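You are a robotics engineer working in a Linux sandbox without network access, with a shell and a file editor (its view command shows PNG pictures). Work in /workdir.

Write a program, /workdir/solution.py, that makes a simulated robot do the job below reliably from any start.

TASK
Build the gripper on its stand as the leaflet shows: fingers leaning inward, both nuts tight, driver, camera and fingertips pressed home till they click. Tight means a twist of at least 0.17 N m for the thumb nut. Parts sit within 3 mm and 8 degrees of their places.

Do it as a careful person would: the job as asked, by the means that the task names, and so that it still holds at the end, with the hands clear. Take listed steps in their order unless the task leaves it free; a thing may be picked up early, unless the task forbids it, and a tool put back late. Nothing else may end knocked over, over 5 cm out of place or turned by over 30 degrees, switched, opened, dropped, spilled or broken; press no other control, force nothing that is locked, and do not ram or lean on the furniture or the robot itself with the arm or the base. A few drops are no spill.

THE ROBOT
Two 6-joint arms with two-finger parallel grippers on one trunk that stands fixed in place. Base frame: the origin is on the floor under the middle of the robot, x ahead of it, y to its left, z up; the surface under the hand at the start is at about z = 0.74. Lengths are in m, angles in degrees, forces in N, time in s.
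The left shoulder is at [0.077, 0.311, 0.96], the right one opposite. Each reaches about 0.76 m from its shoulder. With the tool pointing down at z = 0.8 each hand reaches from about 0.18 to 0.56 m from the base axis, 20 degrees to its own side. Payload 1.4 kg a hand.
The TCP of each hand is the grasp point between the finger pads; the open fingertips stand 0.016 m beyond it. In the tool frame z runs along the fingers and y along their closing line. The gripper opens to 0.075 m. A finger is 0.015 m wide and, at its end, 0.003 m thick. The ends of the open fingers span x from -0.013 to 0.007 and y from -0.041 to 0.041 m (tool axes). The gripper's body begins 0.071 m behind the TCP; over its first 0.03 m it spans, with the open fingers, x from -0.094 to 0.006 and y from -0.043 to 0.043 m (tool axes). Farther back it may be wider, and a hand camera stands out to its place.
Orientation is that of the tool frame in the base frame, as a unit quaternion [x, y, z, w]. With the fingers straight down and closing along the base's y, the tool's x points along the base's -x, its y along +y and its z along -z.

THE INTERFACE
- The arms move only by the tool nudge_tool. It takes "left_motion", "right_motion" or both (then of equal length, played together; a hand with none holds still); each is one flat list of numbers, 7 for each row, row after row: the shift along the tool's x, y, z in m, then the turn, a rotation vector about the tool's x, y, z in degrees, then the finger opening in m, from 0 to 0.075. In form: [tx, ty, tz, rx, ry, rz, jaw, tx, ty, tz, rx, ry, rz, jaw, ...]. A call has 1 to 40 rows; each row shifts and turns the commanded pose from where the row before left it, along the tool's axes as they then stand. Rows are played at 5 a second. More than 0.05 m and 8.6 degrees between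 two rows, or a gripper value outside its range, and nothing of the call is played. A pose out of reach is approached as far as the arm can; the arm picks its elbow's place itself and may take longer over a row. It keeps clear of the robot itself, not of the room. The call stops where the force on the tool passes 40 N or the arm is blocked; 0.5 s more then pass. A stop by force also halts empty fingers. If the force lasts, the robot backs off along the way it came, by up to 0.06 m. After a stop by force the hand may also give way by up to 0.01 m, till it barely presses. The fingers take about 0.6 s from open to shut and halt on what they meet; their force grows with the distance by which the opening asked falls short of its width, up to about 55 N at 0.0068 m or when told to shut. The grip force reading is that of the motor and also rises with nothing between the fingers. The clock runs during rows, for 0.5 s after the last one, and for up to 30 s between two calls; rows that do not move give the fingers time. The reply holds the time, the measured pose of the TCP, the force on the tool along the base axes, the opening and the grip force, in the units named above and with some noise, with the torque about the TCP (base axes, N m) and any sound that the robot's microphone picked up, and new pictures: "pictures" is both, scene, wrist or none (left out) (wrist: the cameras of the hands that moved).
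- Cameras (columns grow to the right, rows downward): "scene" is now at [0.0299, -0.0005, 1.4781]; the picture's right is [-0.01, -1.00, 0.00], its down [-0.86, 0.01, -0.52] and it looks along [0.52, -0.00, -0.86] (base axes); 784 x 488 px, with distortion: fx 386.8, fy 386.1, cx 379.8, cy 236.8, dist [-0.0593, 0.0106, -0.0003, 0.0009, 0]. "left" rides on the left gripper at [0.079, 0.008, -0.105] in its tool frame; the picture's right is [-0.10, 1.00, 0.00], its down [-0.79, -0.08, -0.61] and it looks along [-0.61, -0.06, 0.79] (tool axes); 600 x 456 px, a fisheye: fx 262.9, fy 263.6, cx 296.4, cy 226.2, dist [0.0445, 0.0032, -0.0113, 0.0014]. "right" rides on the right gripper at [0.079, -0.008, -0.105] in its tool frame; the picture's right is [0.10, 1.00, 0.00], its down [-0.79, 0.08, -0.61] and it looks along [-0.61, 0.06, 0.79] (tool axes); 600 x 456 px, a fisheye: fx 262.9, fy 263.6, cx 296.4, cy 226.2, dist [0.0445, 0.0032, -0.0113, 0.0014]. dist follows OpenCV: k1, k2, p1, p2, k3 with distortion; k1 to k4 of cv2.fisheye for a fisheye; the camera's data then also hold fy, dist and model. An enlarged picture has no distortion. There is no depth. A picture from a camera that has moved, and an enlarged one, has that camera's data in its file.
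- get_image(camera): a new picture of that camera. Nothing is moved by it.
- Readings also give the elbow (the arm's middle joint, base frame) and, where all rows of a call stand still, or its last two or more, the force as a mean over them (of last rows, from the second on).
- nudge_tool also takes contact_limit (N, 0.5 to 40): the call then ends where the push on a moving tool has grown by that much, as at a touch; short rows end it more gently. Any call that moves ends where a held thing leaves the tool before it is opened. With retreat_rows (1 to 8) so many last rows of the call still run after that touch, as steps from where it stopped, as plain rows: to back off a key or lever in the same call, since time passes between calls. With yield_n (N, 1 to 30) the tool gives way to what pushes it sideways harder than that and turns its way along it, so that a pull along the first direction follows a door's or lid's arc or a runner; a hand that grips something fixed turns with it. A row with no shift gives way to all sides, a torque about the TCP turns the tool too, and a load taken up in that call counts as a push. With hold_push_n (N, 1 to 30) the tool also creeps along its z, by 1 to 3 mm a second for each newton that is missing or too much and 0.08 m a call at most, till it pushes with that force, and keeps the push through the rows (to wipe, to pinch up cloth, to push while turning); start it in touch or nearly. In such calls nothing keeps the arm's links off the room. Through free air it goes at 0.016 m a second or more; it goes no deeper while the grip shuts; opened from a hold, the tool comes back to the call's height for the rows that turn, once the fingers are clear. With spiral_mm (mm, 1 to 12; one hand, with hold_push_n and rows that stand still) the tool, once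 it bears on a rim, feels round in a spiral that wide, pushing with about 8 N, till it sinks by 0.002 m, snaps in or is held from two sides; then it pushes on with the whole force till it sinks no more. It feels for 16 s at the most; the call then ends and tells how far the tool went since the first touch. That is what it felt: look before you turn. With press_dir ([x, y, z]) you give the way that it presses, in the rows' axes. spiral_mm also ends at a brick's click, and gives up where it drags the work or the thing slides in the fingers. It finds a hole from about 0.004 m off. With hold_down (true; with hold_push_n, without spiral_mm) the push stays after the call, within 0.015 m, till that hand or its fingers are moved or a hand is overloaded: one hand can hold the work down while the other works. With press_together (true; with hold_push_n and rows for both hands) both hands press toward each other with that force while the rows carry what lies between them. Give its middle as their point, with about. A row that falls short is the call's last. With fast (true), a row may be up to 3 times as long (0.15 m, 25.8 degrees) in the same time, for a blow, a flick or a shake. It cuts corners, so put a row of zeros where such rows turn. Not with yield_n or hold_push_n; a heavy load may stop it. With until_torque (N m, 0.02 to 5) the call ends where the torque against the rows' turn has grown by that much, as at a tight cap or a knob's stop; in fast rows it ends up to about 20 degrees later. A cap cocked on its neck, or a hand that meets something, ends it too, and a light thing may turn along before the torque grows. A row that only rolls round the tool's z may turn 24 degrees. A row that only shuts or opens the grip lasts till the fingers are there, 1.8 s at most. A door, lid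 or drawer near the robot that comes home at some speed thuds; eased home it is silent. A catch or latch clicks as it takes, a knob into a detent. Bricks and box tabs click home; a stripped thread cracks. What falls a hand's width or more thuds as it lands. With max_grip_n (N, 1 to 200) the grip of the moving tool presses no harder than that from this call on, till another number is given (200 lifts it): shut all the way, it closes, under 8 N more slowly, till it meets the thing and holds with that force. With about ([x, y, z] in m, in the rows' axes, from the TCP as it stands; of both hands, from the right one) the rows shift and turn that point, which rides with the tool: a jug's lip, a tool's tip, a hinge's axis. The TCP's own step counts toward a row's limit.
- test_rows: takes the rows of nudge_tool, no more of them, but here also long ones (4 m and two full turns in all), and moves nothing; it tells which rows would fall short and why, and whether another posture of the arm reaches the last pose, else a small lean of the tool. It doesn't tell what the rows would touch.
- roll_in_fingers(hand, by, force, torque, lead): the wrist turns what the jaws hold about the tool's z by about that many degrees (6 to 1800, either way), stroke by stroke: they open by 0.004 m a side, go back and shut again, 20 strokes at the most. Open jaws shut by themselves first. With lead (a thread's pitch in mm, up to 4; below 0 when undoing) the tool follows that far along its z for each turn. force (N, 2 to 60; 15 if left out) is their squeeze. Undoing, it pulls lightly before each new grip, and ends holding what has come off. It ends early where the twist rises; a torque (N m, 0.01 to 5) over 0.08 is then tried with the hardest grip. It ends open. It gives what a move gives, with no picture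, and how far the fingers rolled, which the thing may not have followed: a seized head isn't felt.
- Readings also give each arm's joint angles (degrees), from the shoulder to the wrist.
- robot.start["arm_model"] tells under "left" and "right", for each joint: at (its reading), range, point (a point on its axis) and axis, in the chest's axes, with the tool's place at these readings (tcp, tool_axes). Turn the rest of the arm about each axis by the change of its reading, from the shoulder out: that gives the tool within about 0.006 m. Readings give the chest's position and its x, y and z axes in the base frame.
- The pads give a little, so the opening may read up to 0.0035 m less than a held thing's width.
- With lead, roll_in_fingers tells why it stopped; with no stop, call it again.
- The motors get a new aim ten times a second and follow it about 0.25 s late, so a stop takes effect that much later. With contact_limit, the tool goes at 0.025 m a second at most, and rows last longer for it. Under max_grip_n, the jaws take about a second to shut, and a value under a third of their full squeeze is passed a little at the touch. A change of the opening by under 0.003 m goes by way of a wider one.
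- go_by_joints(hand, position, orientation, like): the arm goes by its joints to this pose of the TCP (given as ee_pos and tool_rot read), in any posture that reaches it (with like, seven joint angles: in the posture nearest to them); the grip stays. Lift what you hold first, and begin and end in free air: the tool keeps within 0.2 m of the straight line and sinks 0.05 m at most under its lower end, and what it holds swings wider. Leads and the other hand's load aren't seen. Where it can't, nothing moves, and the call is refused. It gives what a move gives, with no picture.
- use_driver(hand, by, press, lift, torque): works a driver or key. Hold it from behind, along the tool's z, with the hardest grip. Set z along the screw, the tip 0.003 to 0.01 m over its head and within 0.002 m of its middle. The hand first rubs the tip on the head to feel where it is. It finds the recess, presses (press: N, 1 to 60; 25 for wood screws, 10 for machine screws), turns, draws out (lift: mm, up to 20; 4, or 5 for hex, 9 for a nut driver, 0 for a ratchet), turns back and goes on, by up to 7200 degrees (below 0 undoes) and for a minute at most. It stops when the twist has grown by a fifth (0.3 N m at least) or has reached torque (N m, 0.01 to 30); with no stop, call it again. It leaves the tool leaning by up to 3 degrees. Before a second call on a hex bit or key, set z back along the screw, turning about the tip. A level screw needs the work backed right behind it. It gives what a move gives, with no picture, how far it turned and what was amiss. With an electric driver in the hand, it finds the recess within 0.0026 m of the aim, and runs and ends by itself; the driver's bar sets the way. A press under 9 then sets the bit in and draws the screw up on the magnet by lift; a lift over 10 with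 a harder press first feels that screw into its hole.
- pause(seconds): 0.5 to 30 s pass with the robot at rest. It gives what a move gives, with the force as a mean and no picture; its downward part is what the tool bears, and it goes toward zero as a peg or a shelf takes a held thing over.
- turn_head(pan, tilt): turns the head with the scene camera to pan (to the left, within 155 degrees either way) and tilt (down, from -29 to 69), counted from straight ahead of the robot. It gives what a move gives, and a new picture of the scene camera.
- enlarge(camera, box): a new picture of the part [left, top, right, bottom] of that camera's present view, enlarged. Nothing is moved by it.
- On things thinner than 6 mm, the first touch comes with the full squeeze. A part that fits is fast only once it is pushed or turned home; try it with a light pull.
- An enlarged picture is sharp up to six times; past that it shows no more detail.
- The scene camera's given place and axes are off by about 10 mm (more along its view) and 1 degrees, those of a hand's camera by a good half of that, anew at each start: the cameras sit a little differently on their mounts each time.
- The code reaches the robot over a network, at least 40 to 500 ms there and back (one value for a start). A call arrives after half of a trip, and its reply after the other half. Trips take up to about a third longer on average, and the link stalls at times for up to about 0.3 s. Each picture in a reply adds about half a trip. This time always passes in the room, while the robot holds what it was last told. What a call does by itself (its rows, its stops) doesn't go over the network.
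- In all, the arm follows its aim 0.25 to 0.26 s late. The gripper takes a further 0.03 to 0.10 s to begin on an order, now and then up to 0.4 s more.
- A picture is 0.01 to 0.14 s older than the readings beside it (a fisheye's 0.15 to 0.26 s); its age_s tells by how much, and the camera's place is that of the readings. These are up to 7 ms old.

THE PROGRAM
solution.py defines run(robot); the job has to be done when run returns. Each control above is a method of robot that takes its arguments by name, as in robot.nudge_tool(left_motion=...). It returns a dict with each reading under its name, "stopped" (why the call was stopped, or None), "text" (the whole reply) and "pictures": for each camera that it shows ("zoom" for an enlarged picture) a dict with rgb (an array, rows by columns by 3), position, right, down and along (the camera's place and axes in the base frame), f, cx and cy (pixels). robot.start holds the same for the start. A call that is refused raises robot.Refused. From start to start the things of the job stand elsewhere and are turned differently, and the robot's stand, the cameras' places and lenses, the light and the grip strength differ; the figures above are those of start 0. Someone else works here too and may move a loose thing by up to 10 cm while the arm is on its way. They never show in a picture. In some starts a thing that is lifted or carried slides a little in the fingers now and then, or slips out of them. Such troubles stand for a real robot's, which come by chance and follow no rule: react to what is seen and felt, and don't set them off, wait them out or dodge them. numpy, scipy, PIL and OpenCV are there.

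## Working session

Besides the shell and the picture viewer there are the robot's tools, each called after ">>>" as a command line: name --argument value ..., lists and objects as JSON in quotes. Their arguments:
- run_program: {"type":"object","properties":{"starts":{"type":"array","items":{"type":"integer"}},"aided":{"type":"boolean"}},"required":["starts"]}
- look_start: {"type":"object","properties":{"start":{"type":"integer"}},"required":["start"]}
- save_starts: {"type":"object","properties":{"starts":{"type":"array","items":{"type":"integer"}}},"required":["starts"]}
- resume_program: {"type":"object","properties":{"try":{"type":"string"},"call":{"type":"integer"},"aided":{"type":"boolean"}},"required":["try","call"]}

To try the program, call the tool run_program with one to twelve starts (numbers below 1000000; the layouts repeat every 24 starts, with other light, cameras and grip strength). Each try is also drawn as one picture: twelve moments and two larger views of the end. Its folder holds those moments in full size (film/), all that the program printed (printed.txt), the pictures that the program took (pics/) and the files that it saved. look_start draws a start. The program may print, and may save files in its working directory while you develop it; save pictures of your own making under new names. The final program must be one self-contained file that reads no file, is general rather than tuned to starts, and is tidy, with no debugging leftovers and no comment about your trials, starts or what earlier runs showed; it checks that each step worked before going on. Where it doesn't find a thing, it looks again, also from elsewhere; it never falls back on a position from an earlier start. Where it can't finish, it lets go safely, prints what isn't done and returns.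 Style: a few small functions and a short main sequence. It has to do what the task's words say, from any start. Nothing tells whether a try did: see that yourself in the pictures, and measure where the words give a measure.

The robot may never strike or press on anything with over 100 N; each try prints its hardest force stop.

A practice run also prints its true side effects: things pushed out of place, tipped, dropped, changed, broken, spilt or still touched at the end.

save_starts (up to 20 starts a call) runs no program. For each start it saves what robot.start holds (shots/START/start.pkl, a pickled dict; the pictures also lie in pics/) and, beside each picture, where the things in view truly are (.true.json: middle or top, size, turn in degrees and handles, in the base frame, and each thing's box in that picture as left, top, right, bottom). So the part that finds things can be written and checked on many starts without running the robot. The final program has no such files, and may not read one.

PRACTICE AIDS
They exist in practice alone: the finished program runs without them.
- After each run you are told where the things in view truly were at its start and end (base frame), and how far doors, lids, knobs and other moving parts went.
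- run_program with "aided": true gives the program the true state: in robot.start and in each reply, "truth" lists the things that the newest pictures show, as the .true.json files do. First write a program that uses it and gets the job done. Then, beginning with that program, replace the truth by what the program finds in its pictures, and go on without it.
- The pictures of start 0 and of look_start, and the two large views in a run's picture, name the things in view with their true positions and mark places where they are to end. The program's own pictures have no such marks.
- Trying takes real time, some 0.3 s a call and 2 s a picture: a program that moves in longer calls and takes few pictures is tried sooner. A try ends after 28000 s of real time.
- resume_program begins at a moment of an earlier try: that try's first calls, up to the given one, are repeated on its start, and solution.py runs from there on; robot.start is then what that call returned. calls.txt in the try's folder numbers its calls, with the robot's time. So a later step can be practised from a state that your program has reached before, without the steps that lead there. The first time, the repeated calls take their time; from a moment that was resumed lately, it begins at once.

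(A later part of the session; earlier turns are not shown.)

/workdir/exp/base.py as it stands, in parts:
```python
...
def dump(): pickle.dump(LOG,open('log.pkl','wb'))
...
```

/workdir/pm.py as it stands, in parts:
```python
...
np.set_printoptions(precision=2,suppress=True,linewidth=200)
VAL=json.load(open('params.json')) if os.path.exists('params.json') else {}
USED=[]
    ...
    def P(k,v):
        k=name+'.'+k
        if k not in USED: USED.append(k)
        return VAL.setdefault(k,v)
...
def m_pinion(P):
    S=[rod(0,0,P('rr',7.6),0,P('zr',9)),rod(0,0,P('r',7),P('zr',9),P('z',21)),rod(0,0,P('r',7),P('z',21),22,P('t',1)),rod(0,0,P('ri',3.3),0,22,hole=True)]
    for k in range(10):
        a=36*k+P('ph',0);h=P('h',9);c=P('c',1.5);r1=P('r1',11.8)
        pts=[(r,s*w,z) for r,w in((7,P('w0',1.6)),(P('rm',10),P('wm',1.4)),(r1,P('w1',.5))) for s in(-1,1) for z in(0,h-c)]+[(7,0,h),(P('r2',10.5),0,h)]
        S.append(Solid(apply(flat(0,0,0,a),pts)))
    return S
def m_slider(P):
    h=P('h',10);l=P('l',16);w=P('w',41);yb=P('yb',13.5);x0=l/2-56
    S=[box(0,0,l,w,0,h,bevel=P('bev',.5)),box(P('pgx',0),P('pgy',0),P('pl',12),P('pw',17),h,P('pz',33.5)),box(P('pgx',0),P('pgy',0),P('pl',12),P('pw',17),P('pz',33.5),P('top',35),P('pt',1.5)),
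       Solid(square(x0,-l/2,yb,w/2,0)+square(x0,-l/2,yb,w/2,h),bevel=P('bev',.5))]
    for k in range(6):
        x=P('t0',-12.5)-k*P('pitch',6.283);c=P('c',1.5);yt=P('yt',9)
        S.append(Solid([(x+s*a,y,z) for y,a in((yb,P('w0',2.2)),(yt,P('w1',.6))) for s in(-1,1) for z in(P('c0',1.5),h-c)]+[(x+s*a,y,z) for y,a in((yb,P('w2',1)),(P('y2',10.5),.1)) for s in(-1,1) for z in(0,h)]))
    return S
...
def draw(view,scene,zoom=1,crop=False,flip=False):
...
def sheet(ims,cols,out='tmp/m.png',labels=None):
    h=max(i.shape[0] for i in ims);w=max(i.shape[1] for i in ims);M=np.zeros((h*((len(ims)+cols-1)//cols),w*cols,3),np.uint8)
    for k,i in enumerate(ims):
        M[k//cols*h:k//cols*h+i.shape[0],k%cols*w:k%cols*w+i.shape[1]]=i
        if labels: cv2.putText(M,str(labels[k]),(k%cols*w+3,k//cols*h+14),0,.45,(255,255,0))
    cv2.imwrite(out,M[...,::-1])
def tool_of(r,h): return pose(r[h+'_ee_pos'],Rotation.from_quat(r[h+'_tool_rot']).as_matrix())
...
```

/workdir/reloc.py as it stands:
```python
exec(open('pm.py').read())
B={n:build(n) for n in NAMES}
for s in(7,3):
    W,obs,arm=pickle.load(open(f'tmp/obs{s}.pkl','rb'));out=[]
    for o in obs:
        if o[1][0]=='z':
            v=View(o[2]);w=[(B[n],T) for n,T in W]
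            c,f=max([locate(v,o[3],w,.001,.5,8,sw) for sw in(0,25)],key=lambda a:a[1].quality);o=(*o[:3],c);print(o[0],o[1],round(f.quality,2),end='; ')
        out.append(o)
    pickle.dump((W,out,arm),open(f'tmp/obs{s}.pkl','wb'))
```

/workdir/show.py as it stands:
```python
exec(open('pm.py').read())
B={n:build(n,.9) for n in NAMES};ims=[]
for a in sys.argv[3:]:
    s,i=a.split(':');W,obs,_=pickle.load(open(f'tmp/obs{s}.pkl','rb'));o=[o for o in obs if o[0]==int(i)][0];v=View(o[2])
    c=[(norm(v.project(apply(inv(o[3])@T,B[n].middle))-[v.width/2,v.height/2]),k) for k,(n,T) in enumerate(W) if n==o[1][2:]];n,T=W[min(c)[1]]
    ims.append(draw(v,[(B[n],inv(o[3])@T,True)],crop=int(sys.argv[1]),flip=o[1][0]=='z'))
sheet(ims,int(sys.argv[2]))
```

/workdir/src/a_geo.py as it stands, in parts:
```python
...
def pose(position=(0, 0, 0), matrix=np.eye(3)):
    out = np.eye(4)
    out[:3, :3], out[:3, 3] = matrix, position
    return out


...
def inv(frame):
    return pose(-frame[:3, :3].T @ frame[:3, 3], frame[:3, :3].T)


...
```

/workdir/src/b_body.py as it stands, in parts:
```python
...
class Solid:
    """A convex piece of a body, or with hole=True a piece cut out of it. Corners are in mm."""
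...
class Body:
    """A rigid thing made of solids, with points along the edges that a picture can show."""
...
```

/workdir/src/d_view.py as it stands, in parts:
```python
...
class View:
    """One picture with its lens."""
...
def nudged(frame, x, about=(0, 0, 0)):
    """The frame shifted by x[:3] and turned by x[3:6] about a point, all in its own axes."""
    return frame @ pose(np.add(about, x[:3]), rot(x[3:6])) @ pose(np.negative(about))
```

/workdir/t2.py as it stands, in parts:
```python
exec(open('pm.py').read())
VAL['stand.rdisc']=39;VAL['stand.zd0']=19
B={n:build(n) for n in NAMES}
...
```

```bash
cd /workdir && python3 - <<'EOF'
import json
s=open('pm.py').read()
a=s.index("        S.append(Solid([(x+s*a");b=s.index("\n",a)
s=s[:a]+"        S.append(Solid([(x+s*a,y,z) for y,a in((yb,P('w0',2.2)),(yt,P('w1',.6))) for s in(-1,1) for z in(P('c0',1.5),h)]))"+s[b:]
s=s.replace("((7,P('w0',1.6)),(P('rm',10),P('wm',1.4)),(r1,P('w1',.5))) for s in(-1,1) for z in(0,h-c)]+[(7,0,h),(P('r2',10.5),0,h)]","((7,P('wm',1.6)),(P('rm',10),P('wm',1.4)),(r1,P('w1',.5))) for s in(-1,1) for z in(0,h-c)]+[(7,0,h),(P('r2',10.5),0,h)]")
open('pm.py','w').write(s)
V=json.load(open('params.json'));V.update({'slider.w0':2.2,'slider.w1':.65,'slider.t0':-12.8,'slider.c0':1.5,'pinion.h':9.6,'pinion.c':1.6,'pinion.r1':11.9,'pinion.wm':1.4,'pinion.w1':.5,'pinion.r2':10.5,'pinion.rr':7.5,'stand.cch':1.5,'stand.ci':16.4,'stand.cchz':1.5,'stand.dch':1,'stand.dow':46.8,'stand.sch':1,'stand.sct':.8,'channel.h':15.6,'channel.w':56,'channel.bev':.4,'channel.iw':42,'stand.zd':26})
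json.dump(V,open('params.json','w'))
EOF
python3 reloc.py >/dev/null; python3 ba.py 4 3 2 2 | egrep '^(stand|slider|pinion|channel)';python3 show.py 600 3 7:25 7:31 3:26 7:41 7:43 7:75
```

```text
stand zb=9.63 zd=25.41 zp=70.19 by=-9.91 bev=1.47 bw=120.27 bbev=1.70 rdisc=40.03 zdisc=17.93 dl=150.43 dw=56.55 zd0=18.31 px=66.45 pl=17.15 pw=30.32 sx=65.96 sr=2.89 sz=104.92 sz1=105.90 st=0.93 scx=84.03 scy=48.97 scr=3.79 sch=1.45 sct=-0.27 zc=37.95 cch=1.41 cr=20.04 ci=16.48 cchz=1.68 dx=-36.96 ky=-45.94 kz=44.17 dz1=34.88 dil=16.97 diw=40.84 dch=0.87 dchz=1.09 dol=22.65 dow=46.45 kz1=52.90 kil=44.75 kiw=22.68 kch=0.94 kchz=1.09 kol=50.73 kow=28.82 kl=51.96 kw=29.58
channel h=15.57 f=5.19 w=55.60 bev=0.66 il=112.40 iw=42.27 rc=6.64 hx=65.99 hr=3.57
pinion rr=7.71 zr=9.60 r=6.55 z=20.92 t=0.99 ri=3.24 ph=-0.24? h=9.35 c=1.63 r1=11.75 wm=1.35 rm=10.46 w1=0.53 r2=10.52
slider h=9.88 l=17.93 w=40.69 yb=12.40 bev=0.70 pgx=-0.03 pgy=-0.01 pl=12.01 pw=16.00 pz=33.42 top=34.98 pt=1.46 t0=-13.07 pitch=6.28 c=-0.07? yt=8.15 w0=2.22 w1=0.68 c0=1.99?
```

View /workdir/tmp/m.png

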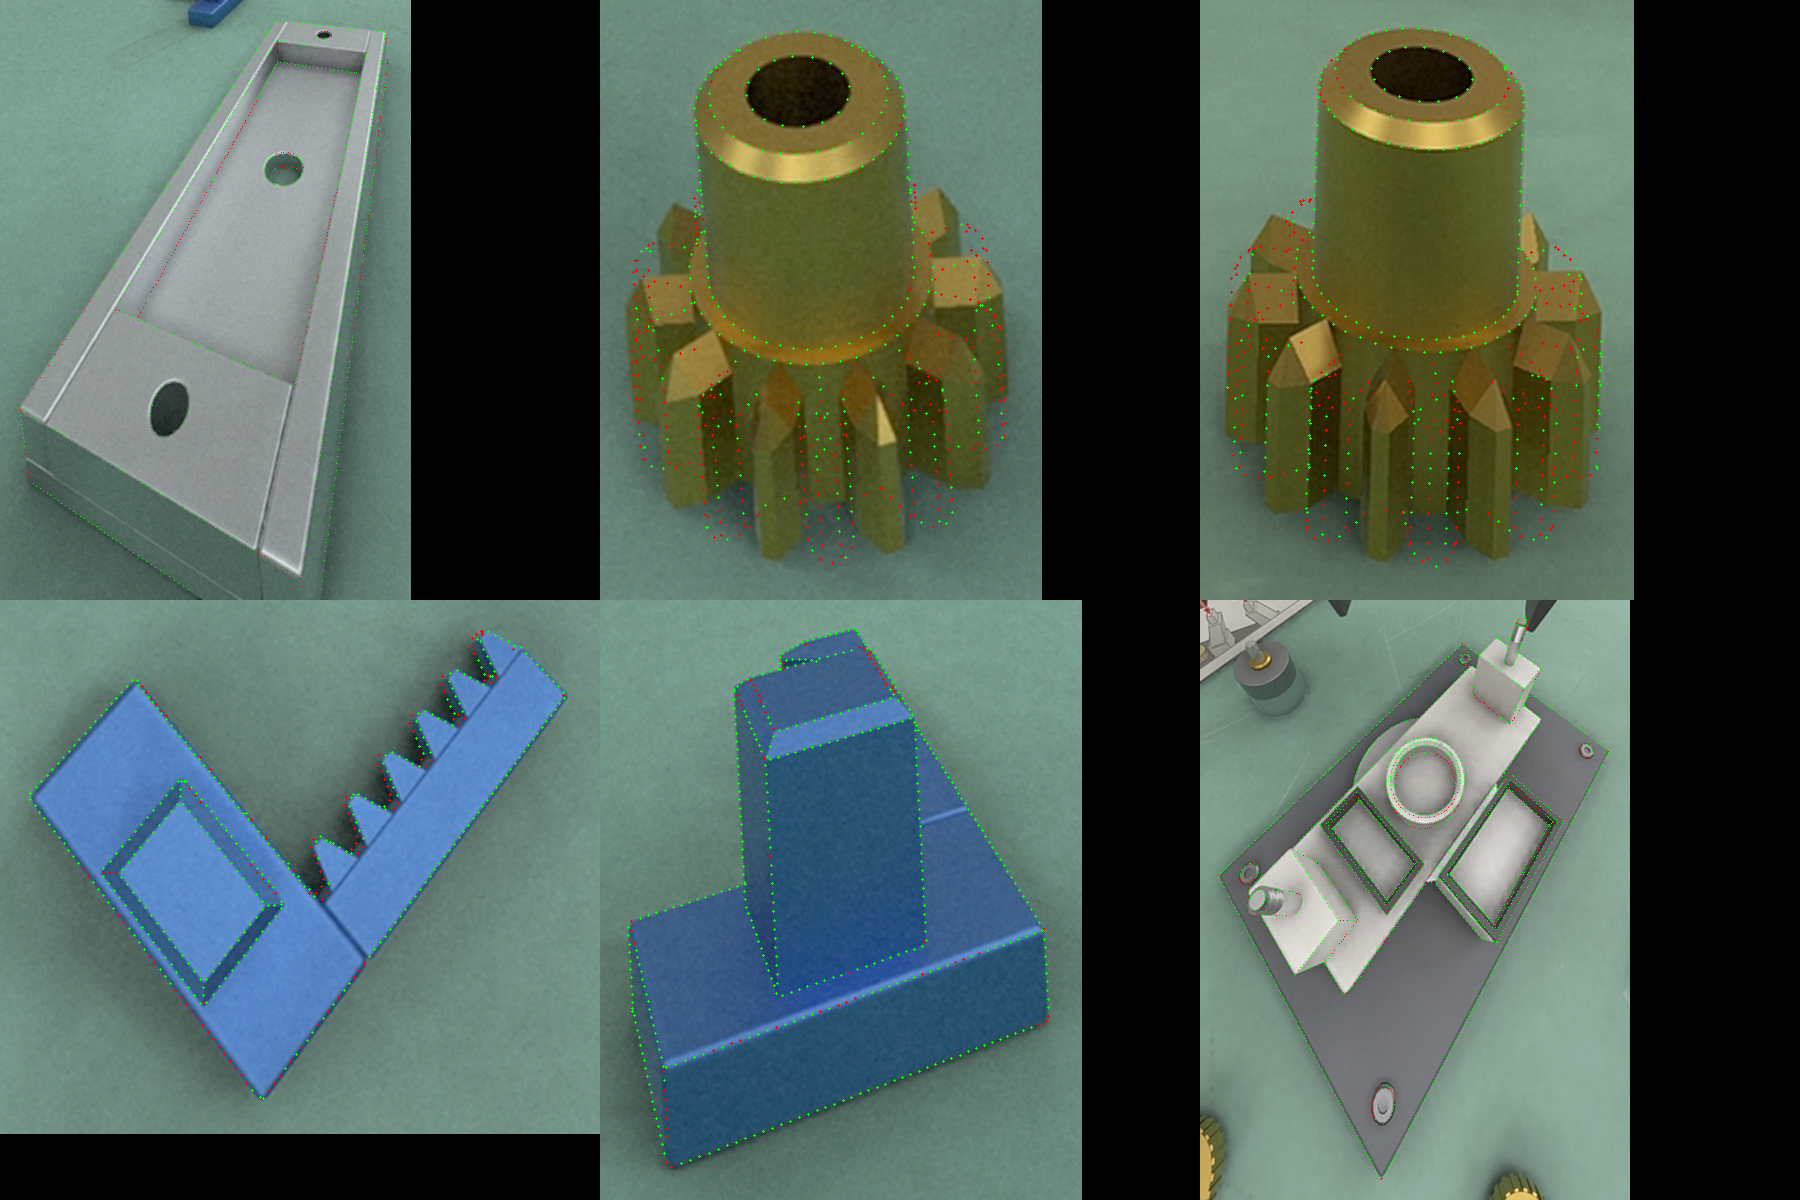

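```bash
cd /workdir && python3 - <<'EOF'
import json
V=json.load(open('params.json'));V.update({'pinion.ph':18,'pinion.h':9.6,'pinion.c':2.2,'pinion.r1':11.9,'pinion.wm':1.4,'pinion.rm':10,'pinion.r2':10.7})
json.dump(V,open('params.json','w'))
EOF
python3 reloc.py >/dev/null; python3 ba.py 4 3 2 | egrep '^(pinion)'
cat > jaw.py <<'EOF'
exec(open('pm.py').read())
G=pickle.load(open('tmp/G3.pkl','rb'));L=pickle.load(open('runs/007_start3/log.pkl','rb'))
X0=inv(tool_of(L[57][1],'left'))@View(G[0][2]).told
J=json.load(open('jaw.json')) if os.path.exists('jaw.json') else dict(f0=5,b0=-5,t0=2.5,z1=2,f1=6,b1=-13,t1=5.5,u1=4,z2=-50,f2=6,b2=-46,t2=19,u2=12,i2=1,z3=-68,t3=20,b3=-65,i0=0,i1=0,cx=0,cy=0,cz=0,rx=0,ry=0,rz=0)
def finger(J,s):
    def sec(z,f,b,t,u,i): return [(f,s*i,z),(f,s*t,z),(b,s*i,z),(b,s*u,z)]
    a,b,c,d=sec(16,J['f0'],J['b0'],J['t0'],J['t0'],J['i0']),sec(J['z1'],J['f1'],J['b1'],J['t1'],J['u1'],J['i1']),sec(J['z2'],J['f2'],J['b2'],J['t2'],J['u2'],J['i2']),sec(J['z3'],J['f2'],J['b3'],J['t3'],J['u2'],J['i2'])
    return Body([Solid(a+b),Solid(b+c),Solid(c+d,drawn=False)],1.0)
def Xof(J): return nudged(X0,np.r_[np.array([J['cx'],J['cy'],J['cz']])/1000,np.array([J['rx'],J['ry'],J['rz']])*D])
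def scenes(J):
    F=[finger(J,s) for s in(1,-1)];out=[]
    for k,g in enumerate(G):
        tool=G[k//5*5][3]@inv(Xof(J))
        out.append([(f,inv(g[3])@tool@pose((0,s*g[4]/2,0)),True) for f,s in zip(F,(1,-1))])
    return out
V=[View(g[2]) for g in G]
if __name__=='__main__':
    S=scenes(J)
    print([g[4] for g in G[::5]])
    sheet([draw(V[k],S[k],flip=True) for k in(0,6,11,4,19,34)],3)
EOF
python3 jaw.py
```

```text
pinion rr=7.71 zr=9.59 r=6.55 z=20.92 t=0.99 ri=3.24 ph=18.12? h=9.65 c=2.28 r1=11.81 wm=1.34 rm=9.92? w1=0.52 r2=10.63
[0.075, 0.0306, 0.0, 0.0749, 0.0297, 0.0, 0.0746, 0.0301, 0.0]
```

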